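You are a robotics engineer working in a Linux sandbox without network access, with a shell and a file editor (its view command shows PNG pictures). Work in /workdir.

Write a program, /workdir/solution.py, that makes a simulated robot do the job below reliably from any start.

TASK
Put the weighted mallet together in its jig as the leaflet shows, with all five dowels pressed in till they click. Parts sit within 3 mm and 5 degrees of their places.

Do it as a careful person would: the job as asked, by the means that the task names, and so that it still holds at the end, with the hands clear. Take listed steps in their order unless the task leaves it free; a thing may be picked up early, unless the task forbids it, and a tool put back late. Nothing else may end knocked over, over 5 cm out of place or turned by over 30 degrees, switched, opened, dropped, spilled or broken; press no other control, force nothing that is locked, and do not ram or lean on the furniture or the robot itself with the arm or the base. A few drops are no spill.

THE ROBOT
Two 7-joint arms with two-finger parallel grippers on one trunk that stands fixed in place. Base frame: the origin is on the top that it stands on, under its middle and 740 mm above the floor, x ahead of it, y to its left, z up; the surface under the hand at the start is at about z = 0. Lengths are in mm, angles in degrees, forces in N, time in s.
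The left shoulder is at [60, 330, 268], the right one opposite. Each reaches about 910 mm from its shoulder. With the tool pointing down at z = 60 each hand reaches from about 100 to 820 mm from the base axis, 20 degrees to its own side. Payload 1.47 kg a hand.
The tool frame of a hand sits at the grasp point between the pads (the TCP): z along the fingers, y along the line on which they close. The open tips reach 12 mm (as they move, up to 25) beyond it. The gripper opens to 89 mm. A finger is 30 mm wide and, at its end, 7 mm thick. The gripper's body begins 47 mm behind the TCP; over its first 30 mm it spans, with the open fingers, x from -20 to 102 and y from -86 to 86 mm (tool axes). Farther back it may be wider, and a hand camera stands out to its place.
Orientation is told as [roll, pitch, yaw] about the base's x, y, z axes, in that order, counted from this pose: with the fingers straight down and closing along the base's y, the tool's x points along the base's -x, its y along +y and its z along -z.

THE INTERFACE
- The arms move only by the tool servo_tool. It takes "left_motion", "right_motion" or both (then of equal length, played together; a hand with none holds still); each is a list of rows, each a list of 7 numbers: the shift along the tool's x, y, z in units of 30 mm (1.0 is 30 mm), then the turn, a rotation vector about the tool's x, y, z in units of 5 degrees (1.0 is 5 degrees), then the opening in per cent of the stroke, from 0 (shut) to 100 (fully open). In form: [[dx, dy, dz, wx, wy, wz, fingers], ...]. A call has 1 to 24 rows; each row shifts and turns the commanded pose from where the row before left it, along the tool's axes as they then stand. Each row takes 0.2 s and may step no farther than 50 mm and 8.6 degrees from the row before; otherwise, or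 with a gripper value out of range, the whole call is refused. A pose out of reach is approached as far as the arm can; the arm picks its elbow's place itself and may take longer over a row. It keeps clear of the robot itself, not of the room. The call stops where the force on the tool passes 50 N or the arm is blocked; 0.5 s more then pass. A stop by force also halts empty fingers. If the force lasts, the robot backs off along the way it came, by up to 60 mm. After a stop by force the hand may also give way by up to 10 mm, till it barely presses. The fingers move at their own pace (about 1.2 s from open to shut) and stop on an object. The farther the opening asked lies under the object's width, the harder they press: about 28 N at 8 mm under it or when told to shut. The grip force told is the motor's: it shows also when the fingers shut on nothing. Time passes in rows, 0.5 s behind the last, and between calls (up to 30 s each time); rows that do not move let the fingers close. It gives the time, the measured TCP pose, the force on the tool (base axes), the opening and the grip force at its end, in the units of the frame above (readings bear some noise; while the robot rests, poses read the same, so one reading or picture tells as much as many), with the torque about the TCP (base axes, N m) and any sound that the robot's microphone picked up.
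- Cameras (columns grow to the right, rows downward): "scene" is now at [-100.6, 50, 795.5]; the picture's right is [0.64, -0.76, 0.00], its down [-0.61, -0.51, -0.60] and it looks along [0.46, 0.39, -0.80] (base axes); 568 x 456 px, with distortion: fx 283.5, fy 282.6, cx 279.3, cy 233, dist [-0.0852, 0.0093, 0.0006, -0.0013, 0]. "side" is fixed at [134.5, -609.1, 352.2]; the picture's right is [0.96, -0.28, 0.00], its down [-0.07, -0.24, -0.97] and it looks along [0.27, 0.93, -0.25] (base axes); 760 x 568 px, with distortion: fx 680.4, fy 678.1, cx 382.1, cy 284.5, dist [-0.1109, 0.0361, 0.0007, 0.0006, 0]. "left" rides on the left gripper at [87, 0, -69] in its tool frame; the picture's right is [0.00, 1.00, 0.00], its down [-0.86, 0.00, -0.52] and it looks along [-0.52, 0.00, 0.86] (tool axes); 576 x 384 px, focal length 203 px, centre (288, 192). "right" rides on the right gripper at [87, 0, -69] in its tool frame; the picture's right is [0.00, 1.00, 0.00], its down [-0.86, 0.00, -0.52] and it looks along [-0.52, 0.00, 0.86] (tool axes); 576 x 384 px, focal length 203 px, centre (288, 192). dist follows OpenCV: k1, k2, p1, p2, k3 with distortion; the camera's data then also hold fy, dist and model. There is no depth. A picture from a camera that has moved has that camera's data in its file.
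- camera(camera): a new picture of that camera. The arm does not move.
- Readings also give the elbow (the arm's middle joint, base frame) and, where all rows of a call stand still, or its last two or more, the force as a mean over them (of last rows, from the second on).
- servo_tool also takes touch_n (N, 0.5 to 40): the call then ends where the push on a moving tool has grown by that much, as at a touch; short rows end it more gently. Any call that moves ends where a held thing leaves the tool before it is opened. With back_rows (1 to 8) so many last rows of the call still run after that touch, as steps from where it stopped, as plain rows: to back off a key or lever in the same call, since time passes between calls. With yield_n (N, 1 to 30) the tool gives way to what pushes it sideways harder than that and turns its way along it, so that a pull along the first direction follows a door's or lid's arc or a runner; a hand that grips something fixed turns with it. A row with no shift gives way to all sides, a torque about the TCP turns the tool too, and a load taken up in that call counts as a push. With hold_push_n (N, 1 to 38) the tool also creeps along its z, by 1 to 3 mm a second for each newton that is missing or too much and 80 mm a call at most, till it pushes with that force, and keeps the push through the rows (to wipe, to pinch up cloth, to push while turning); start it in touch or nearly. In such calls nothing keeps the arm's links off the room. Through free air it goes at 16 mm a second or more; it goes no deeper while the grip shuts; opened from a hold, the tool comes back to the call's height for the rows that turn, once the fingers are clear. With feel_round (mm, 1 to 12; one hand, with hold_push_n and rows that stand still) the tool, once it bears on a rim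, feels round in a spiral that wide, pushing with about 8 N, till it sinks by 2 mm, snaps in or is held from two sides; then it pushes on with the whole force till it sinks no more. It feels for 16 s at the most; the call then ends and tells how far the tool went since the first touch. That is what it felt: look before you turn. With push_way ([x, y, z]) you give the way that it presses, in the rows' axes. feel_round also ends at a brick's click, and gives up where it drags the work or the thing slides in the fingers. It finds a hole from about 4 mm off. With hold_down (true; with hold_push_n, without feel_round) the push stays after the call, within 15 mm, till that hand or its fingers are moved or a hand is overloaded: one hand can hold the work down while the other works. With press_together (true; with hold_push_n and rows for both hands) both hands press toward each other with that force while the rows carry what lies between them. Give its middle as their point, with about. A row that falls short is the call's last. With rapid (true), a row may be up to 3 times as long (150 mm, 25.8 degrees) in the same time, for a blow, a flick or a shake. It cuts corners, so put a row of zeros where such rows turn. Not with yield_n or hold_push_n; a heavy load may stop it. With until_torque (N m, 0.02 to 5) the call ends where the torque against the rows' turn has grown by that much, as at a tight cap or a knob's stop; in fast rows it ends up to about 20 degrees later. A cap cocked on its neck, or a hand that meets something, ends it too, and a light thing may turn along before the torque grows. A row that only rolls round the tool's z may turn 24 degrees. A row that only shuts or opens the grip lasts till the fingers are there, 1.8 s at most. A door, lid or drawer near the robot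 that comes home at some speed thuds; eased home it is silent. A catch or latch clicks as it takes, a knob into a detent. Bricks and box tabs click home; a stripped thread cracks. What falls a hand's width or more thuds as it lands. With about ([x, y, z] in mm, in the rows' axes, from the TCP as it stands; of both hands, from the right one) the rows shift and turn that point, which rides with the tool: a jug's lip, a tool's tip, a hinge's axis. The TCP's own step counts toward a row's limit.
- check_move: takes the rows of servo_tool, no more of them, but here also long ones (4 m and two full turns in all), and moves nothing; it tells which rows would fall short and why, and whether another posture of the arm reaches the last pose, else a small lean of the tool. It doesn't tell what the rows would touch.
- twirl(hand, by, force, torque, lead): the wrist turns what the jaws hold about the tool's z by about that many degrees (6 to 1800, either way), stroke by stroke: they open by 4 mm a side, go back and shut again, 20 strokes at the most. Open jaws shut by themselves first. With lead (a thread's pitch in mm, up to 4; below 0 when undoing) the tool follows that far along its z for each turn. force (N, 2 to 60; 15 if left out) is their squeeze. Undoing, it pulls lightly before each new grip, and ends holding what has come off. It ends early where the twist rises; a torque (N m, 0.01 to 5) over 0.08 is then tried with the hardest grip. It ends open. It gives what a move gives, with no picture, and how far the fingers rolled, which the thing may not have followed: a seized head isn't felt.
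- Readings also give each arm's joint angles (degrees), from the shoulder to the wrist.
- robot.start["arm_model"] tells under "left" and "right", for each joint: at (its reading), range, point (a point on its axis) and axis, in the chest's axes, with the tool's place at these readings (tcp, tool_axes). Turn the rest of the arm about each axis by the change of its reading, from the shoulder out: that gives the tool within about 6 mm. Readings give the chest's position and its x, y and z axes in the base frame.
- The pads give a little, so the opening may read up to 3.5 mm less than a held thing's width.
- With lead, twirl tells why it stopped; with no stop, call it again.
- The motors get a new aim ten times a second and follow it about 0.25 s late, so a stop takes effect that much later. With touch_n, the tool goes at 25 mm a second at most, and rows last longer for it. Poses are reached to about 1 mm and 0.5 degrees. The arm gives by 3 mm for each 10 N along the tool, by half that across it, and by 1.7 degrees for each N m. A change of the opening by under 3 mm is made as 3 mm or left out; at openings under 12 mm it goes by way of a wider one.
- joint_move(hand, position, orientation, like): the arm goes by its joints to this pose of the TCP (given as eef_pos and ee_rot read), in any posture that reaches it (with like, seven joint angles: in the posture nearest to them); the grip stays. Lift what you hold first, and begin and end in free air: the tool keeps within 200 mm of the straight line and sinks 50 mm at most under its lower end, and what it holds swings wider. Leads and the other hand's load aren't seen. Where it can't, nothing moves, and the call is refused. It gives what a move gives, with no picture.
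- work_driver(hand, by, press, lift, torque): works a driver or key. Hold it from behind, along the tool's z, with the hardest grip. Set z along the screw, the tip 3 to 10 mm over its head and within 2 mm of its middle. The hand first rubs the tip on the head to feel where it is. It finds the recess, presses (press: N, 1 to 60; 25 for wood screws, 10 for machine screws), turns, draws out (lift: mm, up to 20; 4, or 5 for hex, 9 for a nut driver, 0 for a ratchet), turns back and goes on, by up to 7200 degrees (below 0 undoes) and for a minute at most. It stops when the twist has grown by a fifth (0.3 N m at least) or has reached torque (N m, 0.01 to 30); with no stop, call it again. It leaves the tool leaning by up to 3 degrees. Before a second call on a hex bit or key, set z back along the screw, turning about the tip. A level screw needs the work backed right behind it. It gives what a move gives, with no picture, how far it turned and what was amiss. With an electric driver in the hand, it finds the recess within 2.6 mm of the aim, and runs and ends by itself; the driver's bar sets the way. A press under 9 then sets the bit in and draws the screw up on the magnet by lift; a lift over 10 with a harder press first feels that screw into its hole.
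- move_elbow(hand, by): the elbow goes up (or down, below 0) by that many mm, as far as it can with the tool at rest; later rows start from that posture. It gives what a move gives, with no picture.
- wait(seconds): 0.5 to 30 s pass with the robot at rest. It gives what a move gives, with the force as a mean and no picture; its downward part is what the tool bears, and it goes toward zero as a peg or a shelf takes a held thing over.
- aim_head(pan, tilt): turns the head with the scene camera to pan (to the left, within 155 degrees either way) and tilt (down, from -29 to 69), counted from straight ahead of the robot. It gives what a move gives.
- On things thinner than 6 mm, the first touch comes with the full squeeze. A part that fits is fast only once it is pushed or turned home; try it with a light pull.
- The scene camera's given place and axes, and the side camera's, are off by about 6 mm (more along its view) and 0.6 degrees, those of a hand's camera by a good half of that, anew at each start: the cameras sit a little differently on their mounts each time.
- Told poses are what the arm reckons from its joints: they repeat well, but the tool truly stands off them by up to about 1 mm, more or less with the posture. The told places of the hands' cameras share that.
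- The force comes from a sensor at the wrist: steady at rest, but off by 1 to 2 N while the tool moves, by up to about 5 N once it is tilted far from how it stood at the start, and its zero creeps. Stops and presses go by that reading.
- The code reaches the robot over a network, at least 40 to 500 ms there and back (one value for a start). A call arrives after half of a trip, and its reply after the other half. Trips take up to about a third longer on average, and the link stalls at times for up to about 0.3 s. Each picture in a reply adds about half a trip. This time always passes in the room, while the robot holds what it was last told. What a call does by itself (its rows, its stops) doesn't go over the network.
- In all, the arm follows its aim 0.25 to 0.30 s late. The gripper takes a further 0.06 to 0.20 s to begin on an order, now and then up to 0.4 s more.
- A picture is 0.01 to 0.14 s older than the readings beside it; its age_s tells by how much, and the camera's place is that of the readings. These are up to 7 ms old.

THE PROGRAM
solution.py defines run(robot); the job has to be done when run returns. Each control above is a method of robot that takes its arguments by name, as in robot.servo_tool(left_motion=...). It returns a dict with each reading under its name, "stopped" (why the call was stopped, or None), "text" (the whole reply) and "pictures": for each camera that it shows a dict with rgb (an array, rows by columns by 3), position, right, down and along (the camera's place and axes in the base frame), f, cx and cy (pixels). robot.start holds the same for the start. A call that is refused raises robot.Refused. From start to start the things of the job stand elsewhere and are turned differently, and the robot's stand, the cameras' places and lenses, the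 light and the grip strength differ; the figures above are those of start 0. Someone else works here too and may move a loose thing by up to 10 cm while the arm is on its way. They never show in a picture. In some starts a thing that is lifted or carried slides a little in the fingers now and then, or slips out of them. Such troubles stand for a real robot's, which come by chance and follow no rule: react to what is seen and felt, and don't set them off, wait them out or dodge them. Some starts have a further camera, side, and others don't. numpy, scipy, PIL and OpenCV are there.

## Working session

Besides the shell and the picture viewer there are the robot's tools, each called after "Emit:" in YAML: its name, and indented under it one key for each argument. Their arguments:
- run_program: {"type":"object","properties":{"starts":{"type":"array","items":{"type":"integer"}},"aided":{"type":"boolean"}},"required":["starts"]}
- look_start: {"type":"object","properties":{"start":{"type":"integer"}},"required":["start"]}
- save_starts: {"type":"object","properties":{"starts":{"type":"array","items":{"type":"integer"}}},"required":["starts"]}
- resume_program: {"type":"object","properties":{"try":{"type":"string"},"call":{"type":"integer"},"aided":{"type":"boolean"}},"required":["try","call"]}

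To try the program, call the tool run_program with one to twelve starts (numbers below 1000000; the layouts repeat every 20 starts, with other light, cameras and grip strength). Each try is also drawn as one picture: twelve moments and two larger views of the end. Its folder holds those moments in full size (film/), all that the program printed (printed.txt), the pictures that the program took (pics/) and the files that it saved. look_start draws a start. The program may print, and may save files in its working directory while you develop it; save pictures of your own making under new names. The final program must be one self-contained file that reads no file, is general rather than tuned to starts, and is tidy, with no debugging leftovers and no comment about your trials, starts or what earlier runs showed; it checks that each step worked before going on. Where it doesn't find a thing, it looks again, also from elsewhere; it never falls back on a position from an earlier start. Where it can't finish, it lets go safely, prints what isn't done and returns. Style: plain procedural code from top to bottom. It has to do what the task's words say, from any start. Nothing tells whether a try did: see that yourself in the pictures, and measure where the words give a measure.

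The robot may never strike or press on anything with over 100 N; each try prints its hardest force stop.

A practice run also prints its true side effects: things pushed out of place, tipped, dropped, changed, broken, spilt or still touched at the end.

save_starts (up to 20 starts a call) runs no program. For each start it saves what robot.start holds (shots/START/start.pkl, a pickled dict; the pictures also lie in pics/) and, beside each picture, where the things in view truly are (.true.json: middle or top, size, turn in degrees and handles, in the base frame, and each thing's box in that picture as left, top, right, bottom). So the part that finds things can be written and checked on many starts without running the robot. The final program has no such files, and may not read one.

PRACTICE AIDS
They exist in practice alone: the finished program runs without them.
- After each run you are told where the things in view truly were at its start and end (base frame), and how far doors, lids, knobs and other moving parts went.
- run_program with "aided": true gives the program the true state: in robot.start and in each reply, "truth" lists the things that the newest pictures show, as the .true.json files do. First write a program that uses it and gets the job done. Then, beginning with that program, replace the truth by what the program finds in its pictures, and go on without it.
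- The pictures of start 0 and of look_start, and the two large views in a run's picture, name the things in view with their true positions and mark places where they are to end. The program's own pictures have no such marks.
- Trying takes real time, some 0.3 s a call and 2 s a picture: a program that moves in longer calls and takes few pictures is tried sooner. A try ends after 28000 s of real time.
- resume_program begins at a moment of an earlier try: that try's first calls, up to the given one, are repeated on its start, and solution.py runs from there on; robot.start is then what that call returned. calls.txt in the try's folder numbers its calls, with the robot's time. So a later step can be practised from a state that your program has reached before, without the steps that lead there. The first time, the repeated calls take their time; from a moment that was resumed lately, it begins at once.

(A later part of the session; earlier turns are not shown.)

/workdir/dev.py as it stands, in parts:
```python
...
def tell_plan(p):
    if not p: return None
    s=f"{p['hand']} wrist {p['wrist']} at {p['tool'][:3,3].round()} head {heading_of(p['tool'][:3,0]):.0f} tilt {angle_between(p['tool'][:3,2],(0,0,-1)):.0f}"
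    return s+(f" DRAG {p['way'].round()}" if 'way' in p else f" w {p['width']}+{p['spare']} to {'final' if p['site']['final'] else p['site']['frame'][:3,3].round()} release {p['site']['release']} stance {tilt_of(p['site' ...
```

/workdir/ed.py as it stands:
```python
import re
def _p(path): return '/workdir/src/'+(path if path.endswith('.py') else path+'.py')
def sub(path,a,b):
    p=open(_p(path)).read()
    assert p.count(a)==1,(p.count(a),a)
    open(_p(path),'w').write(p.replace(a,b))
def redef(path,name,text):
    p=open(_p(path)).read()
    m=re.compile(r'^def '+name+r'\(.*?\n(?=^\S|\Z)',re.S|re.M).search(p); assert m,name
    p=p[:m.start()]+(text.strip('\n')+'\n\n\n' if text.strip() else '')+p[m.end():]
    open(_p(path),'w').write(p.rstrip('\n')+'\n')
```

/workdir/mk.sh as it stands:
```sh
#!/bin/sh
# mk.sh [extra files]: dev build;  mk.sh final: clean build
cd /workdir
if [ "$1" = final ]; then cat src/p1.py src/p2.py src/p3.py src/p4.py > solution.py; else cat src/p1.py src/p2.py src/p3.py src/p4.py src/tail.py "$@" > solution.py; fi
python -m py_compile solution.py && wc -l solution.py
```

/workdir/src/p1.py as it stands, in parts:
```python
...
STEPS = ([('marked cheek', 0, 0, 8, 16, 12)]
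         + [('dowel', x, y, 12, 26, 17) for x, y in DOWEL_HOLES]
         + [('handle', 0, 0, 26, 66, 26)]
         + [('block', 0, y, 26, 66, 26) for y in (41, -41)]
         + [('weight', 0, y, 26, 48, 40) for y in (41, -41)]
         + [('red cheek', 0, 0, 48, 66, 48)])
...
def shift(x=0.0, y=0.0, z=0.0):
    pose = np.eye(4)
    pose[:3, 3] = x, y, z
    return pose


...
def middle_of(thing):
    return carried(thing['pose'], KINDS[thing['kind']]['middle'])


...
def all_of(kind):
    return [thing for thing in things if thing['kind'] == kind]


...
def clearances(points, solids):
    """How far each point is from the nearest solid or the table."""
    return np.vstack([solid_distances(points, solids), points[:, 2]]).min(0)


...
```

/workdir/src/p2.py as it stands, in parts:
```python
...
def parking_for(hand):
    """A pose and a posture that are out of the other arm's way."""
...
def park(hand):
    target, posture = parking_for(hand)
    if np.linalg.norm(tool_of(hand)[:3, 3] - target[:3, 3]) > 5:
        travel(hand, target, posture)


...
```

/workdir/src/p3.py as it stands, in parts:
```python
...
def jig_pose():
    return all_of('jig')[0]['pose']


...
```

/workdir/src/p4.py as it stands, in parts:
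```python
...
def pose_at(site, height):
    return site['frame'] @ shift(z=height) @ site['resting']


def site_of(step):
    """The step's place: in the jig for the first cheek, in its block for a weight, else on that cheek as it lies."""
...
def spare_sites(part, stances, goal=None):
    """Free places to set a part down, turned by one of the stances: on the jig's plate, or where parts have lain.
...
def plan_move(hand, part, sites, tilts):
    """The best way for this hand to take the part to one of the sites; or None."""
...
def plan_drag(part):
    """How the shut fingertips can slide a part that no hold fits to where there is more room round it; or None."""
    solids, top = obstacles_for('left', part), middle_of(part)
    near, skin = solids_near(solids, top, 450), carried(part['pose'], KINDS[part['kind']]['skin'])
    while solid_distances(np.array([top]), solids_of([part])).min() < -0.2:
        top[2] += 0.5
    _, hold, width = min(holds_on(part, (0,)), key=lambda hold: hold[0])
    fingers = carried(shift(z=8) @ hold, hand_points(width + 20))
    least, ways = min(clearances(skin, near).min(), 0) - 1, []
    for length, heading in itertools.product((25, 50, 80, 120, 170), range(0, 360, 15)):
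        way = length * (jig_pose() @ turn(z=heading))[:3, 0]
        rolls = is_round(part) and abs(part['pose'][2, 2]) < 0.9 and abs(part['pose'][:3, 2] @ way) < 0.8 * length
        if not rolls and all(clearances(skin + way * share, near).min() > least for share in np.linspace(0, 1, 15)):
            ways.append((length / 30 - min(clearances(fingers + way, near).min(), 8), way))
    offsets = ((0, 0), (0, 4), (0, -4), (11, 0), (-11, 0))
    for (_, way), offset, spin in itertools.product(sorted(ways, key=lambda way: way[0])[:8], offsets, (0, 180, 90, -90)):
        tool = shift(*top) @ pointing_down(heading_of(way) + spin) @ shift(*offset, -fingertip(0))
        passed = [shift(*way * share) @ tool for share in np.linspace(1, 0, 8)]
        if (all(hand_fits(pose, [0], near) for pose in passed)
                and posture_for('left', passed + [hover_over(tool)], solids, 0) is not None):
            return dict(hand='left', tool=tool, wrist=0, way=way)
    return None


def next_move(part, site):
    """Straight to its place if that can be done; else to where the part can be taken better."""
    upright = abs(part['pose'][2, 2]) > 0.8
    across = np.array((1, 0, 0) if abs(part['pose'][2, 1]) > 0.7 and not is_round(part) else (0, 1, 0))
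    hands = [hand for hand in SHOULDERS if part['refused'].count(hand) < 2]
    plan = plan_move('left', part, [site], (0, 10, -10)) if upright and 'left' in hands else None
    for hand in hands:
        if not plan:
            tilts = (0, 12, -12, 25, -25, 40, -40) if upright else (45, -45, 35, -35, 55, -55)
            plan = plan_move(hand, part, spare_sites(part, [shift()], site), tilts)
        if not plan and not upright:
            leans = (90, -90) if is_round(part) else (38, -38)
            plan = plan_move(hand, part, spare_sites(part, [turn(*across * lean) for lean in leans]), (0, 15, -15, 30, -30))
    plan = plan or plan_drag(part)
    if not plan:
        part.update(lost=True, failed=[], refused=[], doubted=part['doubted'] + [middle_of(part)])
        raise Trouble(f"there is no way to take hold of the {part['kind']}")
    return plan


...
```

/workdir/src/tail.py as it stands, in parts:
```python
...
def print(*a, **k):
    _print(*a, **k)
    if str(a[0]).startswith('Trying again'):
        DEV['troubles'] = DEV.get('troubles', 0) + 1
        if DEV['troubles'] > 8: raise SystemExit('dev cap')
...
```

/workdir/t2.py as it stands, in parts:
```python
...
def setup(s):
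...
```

View /workdir/v/lay.png

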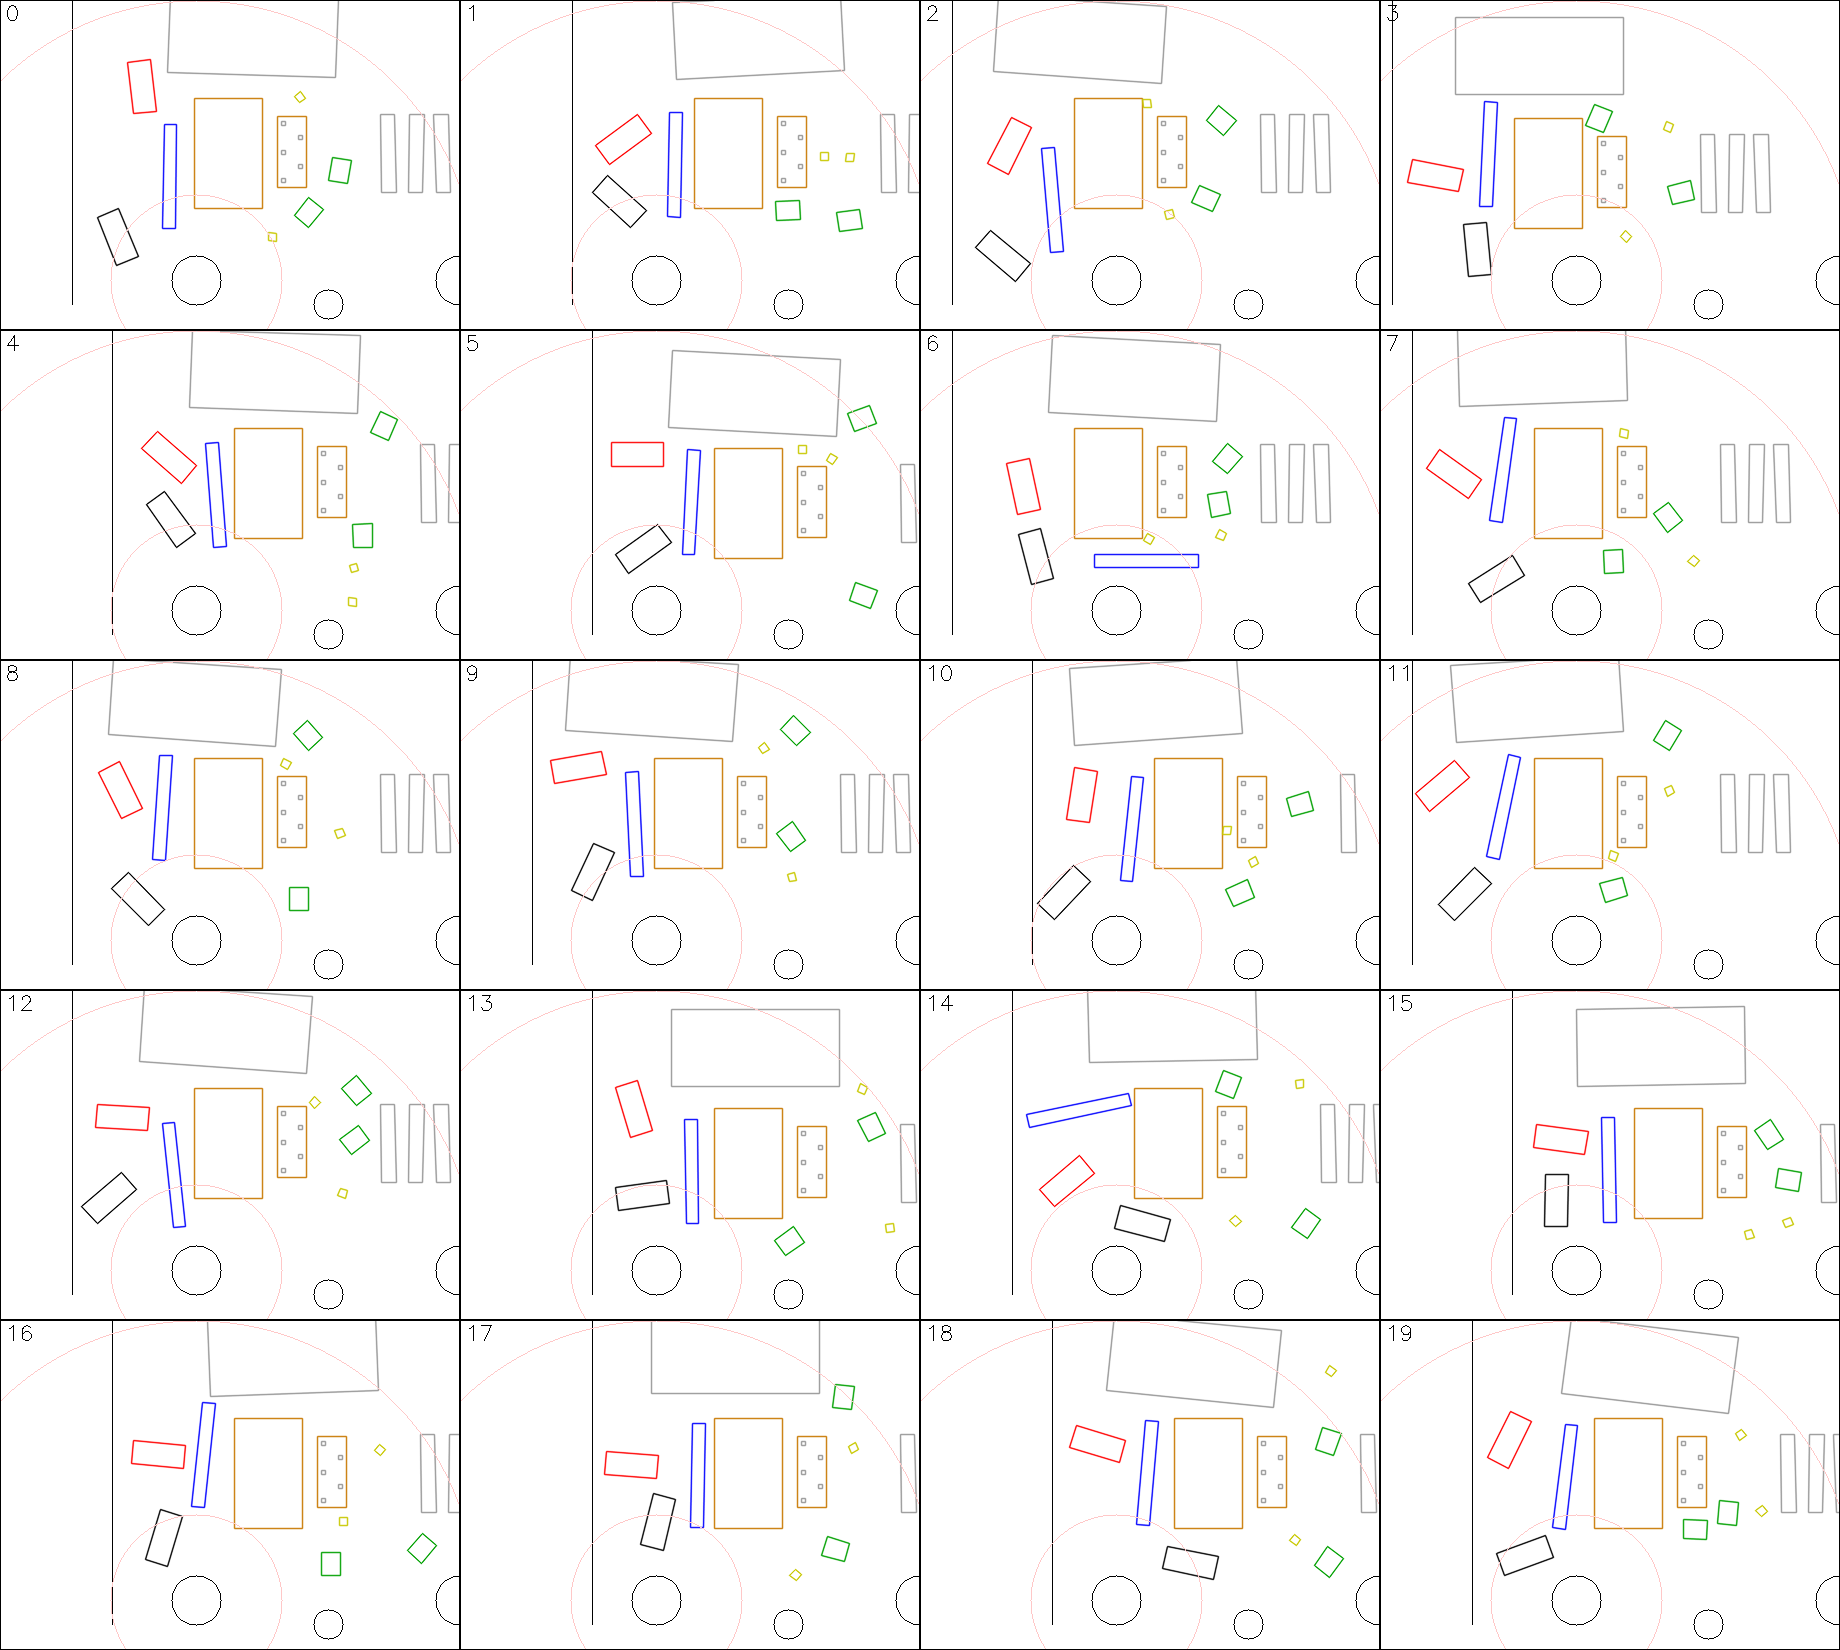

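```bash
cd /workdir; grep -n -B3 -A3 REFUSED runs/012_start25/printed.txt | cut -c1-330 | head -50; echo; grep -n REFUSED runs/012_start18/printed.txt | cut -c1-330 | head
```

```text
3-    look 1 look_at [19s]
4-    look 2 look_at [23s]
5-    look 3 look_at [27s]
6:    REFUSED joint_move was refused: it found no way there; nothing moved [44.0, 16.0, 28.0, 108.0, -15.0, 73.0, 62.0] -> [38.0, 40.0, 60.0, 79.0, -29.0, 94.0, 168.0] [166.0, -196.0, 222.0]
7:    REFUSED joint_move was refused: it found no way there; nothing moved [44.0, 16.0, 28.0, 108.0, -15.0, 73.0, 62.0] -> [38.0, 40.0, 60.0, 79.0, -29.0, 94.0, 138.0] [166.0, -196.0, 222.0]
8:    REFUSED joint_move was refused: it found no way there; nothing moved [44.0, 16.0, 28.0, 108.0, -15.0, 73.0, 62.0] -> [38.0, 40.0, 60.0, 79.0, -29.0, 94.0, 108.0] [166.0, -196.0, 222.0]
9-    look 4 look_at [38s]
10-    look 5 look_at [44s]
11-    look 6 look_at [48s]
--
50-    look 11 line_up_over [132s]
51-  confirm True [0.81, 0.77, 0.29] marked cheek [212.0, 362.3, 9.0] yaw 35.6 tilt 0.0 | err [-1.0, 0.3, 0.0] dyaw -0.4 ttilt 0
52-  pick left spare [305.0, 101.0, 16.0] head -54 tilt 12 w 58.0+20 tcp [0.0, -1.3, 26.8]
53:    REFUSED joint_move was refused: it found no way there; nothing moved [6.0, -12.0, 1.0, 156.0, 168.0, -46.0, 141.0] -> [5.0, 15.0, 38.0, 126.0, 163.0, -51.0, -22.0] [311.0, 167.0, 109.0]
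54-Trying again, as joint_move was refused: it found no way there; nothing moved.
55-    jm left [288.0, 308.0, 116.0] like [0.0, 3.0, 21.0, 139.0, 164.0, -50.0, 38.0] got [8.0, 3.0, 13.0, 139.0, 164.0, -50.0, 38.0] 
56-    jm left [337.0, 202.0, 114.0] like [-5.0, 18.0, 42.0, 122.0, 160.0, -55.0, -65.0] got [-6.0, 19.0, 42.0, 122.0, 160.0, -55.0, -64.0] 
--
194-    look 49 inspect [579s]
195-  inspect -1.5 [0.71, 0.7, 0.61, 0.56, 0.37, 0.26, 0.23, 0.2, 0.18, 0.17, 0.15] off [0.3, -0.2, -1.5] handle [320.7, 101.0, 35.5] yaw -0.5 tilt 0.4 | err [-0.3, 1.0, -1.5] dyaw -0.5 ttilt 0
196-STEP ('block', 0, 41) [579s] real 308
197:    REFUSED joint_move was refused: it found no way there; nothing moved [34.0, 12.0, 31.0, 128.0, -24.0, 53.0, 70.0] -> [28.0, 37.0, 62.0, 105.0, -49.0, 63.0, 100.0] [187.0, -214.0, 133.0]
198:    REFUSED joint_move was refused: it found no way there; nothing moved [34.0, 15.0, 40.0, 122.0, -25.0, 56.0, 44.0] -> [28.0, 36.0, 60.0, 116.0, -43.0, 63.0, -16.0] [149.0, -130.0, 68.0]
199:    REFUSED joint_move was refused: it found no way there; nothing moved [34.0, 15.0, 40.0, 122.0, -25.0, 56.0, 44.0] -> [66.0, 20.0, 20.0, 115.0, -9.0, 46.0, 71.0] [105.0, -189.0, 97.0]
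200:    REFUSED joint_move was refused: it found no way there; nothing moved [25.0, 29.0, 57.0, 116.0, -35.0, 59.0, 64.0] -> [21.0, 56.0, 80.0, 112.0, -60.0, 70.0, 105.0] [90.0, -184.0, 97.0]
201:    REFUSED joint_move was refused: it found no way there; nothing moved [24.0, 28.0, 58.0, 116.0, -34.0, 60.0, 63.0] -> [21.0, 56.0, 80.0, 112.0, -60.0, 70.0, -75.0] [90.0, -184.0, 97.0]
202-Trying again, as the block does not keep its place.
203-  seek block [97.8, -186.4, 11.0] yaw 69.7 tilt 0.0 | err [-0.2, 1.6, 0.0] dyaw -0.3 ttilt 0 [590s]
204:    REFUSED joint_move was refused: it found no way there; nothing moved [24.0, 28.0, 58.0, 116.0, -34.0, 60.0, 63.0] -> [22.0, 36.0, 69.0, 113.0, -41.0, 65.0, -54.0] [137.0, -160.0, 116.0]
205:    REFUSED joint_move was refused: it found no way there; nothing moved [24.0, 28.0, 58.0, 116.0, -34.0, 60.0, 63.0] -> [22.0, 41.0, 73.0, 108.0, -44.0, 71.0, -89.0] [135.0, -169.0, 134.0]
206-END [590s] real 321 looks 49
207-Traceback (most recent call last):
208-  File "<frozen runpy>", line 203, in _run_module_as_main

165:    REFUSED joint_move was refused: it found no way there; nothing moved [34.0, -6.0, 2.0, 142.0, 0.0, 44.0, 36.0] -> [80.0, 22.0, 0.0, 110.0, -0.0, 47.0, 134.0] [155.0, -202.0, 97.0]
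166:    REFUSED joint_move was refused: it found no way there; nothing moved [34.0, -6.0, 2.0, 142.0, 0.0, 44.0, 36.0] -> [79.0, 21.0, 0.0, 112.0, -0.0, 47.0, 133.0] [160.0, -195.0, 97.0]
167:    REFUSED joint_move was refused: it found no way there; nothing moved [34.0, -6.0, 2.0, 142.0, 0.0, 44.0, 36.0] -> [80.0, 23.0, 0.0, 109.0, -0.0, 48.0, 135.0] [151.0, -208.0, 97.0]
174:    REFUSED joint_move was refused: it found no way there; nothing moved [80.0, 19.0, -2.0, 118.0, 13.0, 38.0, 122.0] -> [80.0, 18.0, 0.0, 107.0, -0.0, 55.0, 150.0] [155.0, -203.0, 150.0]
175:    REFUSED joint_move was refused: it found no way there; nothing moved [48.0, 22.0, 30.0, 113.0, -18.0, 52.0, -110.0] -> [44.0, 23.0, 40.0, 107.0, -17.0, 57.0, -168.0] [155.0, -203.0, 150.0]
176:    REFUSED joint_move was refused: it found no way there; nothing moved [64.0, 20.0, 15.0, 110.0, -9.0, 53.0, 5.0] -> [80.0, 18.0, 0.0, 107.0, -0.0, 55.0, 120.0] [155.0, -203.0, 150.0]
177:    REFUSED joint_move was refused: it found no way there; nothing moved [64.0, 20.0, 15.0, 110.0, -9.0, 53.0, 5.0] -> [80.0, 15.0, 0.0, 103.0, -0.0, 62.0, 150.0] [155.0, -203.0, 200.0]
178:    REFUSED joint_move was refused: it found no way there; nothing moved [64.0, 20.0, 15.0, 110.0, -9.0, 53.0, 5.0] -> [80.0, 18.0, 0.0, 107.0, -0.0, 55.0, 90.0] [155.0, -203.0, 150.0]
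179:    REFUSED joint_move was refused: it found no way there; nothing moved [50.0, 22.0, 29.0, 110.0, -14.0, 57.0, -80.0] -> [45.0, 19.0, 40.0, 103.0, -13.0, 63.0, -171.0] [155.0, -203.0, 200.0]
180:    REFUSED joint_move was refused: it found no way there; nothing moved [50.0, 22.0, 29.0, 110.0, -14.0, 57.0, -80.0] -> [80.0, 15.0, 0.0, 103.0, -0.0, 62.0, 120.0] [155.0, -203.0, 200.0]
```

```bash
cd /workdir; cat > t17.py <<'EOF'
import sys
exec(open('/workdir/t2.py').read().split("if __name__")[0])
def placed(n):
    for step in STEPS[:n]:
        part=min([t for t in all_of(step[0]) if not t.get('fixed')],key=lambda t:middle_of(t)[0])
        part.update(pose=pose_at(site_of(step),0),fixed=True)
if __name__=='__main__':
  for s in map(int,sys.argv[1:]):
    setup(s); park('right'); placed(7); print('layout',s,'jig',jig_pose()[:2,3],parking_for('left')[0][:3,3],parking_for('left')[1].round())
    for t in all_of('block'):
        t.update(failed=[],refused=['left']*2,doubted=[])
        if middle_of(t)[1]<-100:
            t0=time.time(); ss=spare_sites(t,[shift()],site_of(STEPS[7])); print('  sites %.1f'%(time.time()-t0),[(x['frame'][:3,3].round().tolist(),x['spins']) for x in ss if x['release']==0])
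            try:
                t0=time.time(); p=next_move(t,site_of(STEPS[7])); print('  ',t['kind'],middle_of(t).round(),tell_plan(p),'%.1f'%(time.time()-t0))
            except Trouble as e: print('  ',t['kind'],middle_of(t).round(),e); t['lost']=False
EOF
timeout 550 python t17.py 5 13 16 18
```

```text
layout 5 jig [415. 100.] [320. 420. 320.] [-19. -40.   0. 136.  -0.  84. 126.]
  sites 15.2 [([305.0, 46.0, 16.0], [0, 45, 135, 180, 225, 315]), ([305.0, 154.0, 16.0], [0, 45, 135, 180, 225, 315]), ([330.0, 242.0, 0.0], [0, 45, 90, 135, 180, 225, 270, 315]), ([213.0, 362.0, 0.0], [])]
   block [  97. -188.   11.] right wrist 0 at [  98. -185.   34.] head 70 tilt 25 w 48.0+12 to [330. 242.   0.] release 0 stance 0 18.4
  sites 14.5 [([305.0, 46.0, 16.0], [0, 45, 135, 180, 225, 315]), ([305.0, 154.0, 16.0], [0, 45, 135, 180, 225, 315]), ([330.0, 242.0, 0.0], [0, 45, 90, 135, 180, 225, 270, 315]), ([213.0, 362.0, 0.0], [])]
   block [ 538. -185.   11.] right wrist 0 at [ 539. -187.   32.] head -69 tilt 12 w 48.0+12 to [330. 242.   0.] release 0 stance 0 13.5
layout 13 jig [415. 100.] [340. 330. 320.] [ -0. -39.   0. 136.   0.  84. 145.]
  sites 10.8 [([305.0, 46.0, 16.0], [0, 45, 135, 180, 225, 315]), ([305.0, 154.0, 16.0], [0, 45, 135, 180, 225, 315]), ([307.0, 241.0, 0.0], [0, 45, 90, 135, 180, 225, 270, 315]), ([247.0, 364.0, 0.0], [])]
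   block [ 417. -209.   11.] right wrist 0 at [ 417. -209.   28.] head -64 tilt 0 w 58.0+12 to [305.  46.  16.] release 0 stance 0 12.4
layout 16 jig [465. 150.] [320. 420. 320.] [-19. -40.   0. 136.   0.  84. 126.]
  sites 12.1 [([355.0, 96.0, 16.0], [0, 45, 135, 180, 225, 315]), ([355.0, 204.0, 16.0], [0, 45, 135, 180, 225, 315]), ([423.0, 311.0, 0.0], [0, 45, 90, 135, 180, 225, 270, 315]), ([215.0, 410.0, 0.0], [])]
   block [ 189. -235.   11.] right wrist 0 at [ 190. -234.   31.] head 49 tilt 12 w 58.0+12 to [355.  96.  16.] release 0 stance 0 13.0
layout 18 jig [465. 100.] [320. 420. 320.] [-19. -40.   0. 136.  -0.  84. 126.]
  sites 10.9 [([355.0, 46.0, 16.0], [0, 45, 135, 180, 225, 315]), ([355.0, 154.0, 16.0], [0, 45, 135, 180, 225, 315]), ([378.0, 252.0, 0.0], [0, 45, 90, 135, 180, 225, 270, 315]), ([153.0, 143.0, 0.0], [])]
   block [ 155. -202.   11.] right wrist -1 at [ 155. -202.   28.] head 54 tilt 0 w 58.0+12 to [355.  46.  16.] release 0 stance 0 13.0
  sites 9.9 [([355.0, 46.0, 16.0], [0, 45, 135, 180, 225, 315]), ([355.0, 154.0, 16.0], [0, 45, 135, 180, 225, 315]), ([378.0, 252.0, 0.0], [0, 45, 90, 135, 180, 225, 270, 315]), ([153.0, 143.0, 0.0], [])]
   block [ 457. -201.   11.] right wrist 0 at [ 457. -201.   30.] head -18 tilt 0 w 48.0+12 to [378. 252.   0.] release 0 stance 0 10.5
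```

```bash
cd /workdir; cp -r src bak/src_c; cat > /tmp/e.py <<'EOF'
import sys; sys.path.insert(0,'/workdir')
from ed import *
sub('p4',"""    least, ways = min(clearances(skin, near).min(), 0) - 1, []
""","""    least, room, ways = min(clearances(skin, near).min(), 0) - 1, clearances(fingers, near).min(), []
""")
sub('p4',"""        if not rolls and all(clearances(skin + way * share, near).min() > least for share in np.linspace(0, 1, 15)):
            ways.append((length / 30 - min(clearances(fingers + way, near).min(), 8), way))
""","""        gain = min(clearances(fingers + way, near).min(), 8) - room
        if gain > 2 and not rolls and all(clearances(skin + way * share, near).min() > least for share in np.linspace(0, 1, 15)):
            ways.append((length / 30 - gain, way))
""")
sub('p4',"""    for hand in hands:
        if not plan:
            tilts = (0, 12, -12, 25, -25, 40, -40) if upright else (45, -45, 35, -35, 55, -55)
            plan = plan_move(hand, part, spare_sites(part, [shift()], site), tilts)
        if not plan and not upright:
""","""    stopovers = [] if plan else spare_sites(part, [shift()], site)
    tilts = (0, 12, -12, 25, -25, 40, -40) if upright else (45, -45, 35, -35, 55, -55)
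    for hand in hands:
        plan = plan or plan_move(hand, part, stopovers, tilts)
        if not plan and not upright:
""")
EOF
python /tmp/e.py; ./mk.sh
```

```text
1734 solution.py
```

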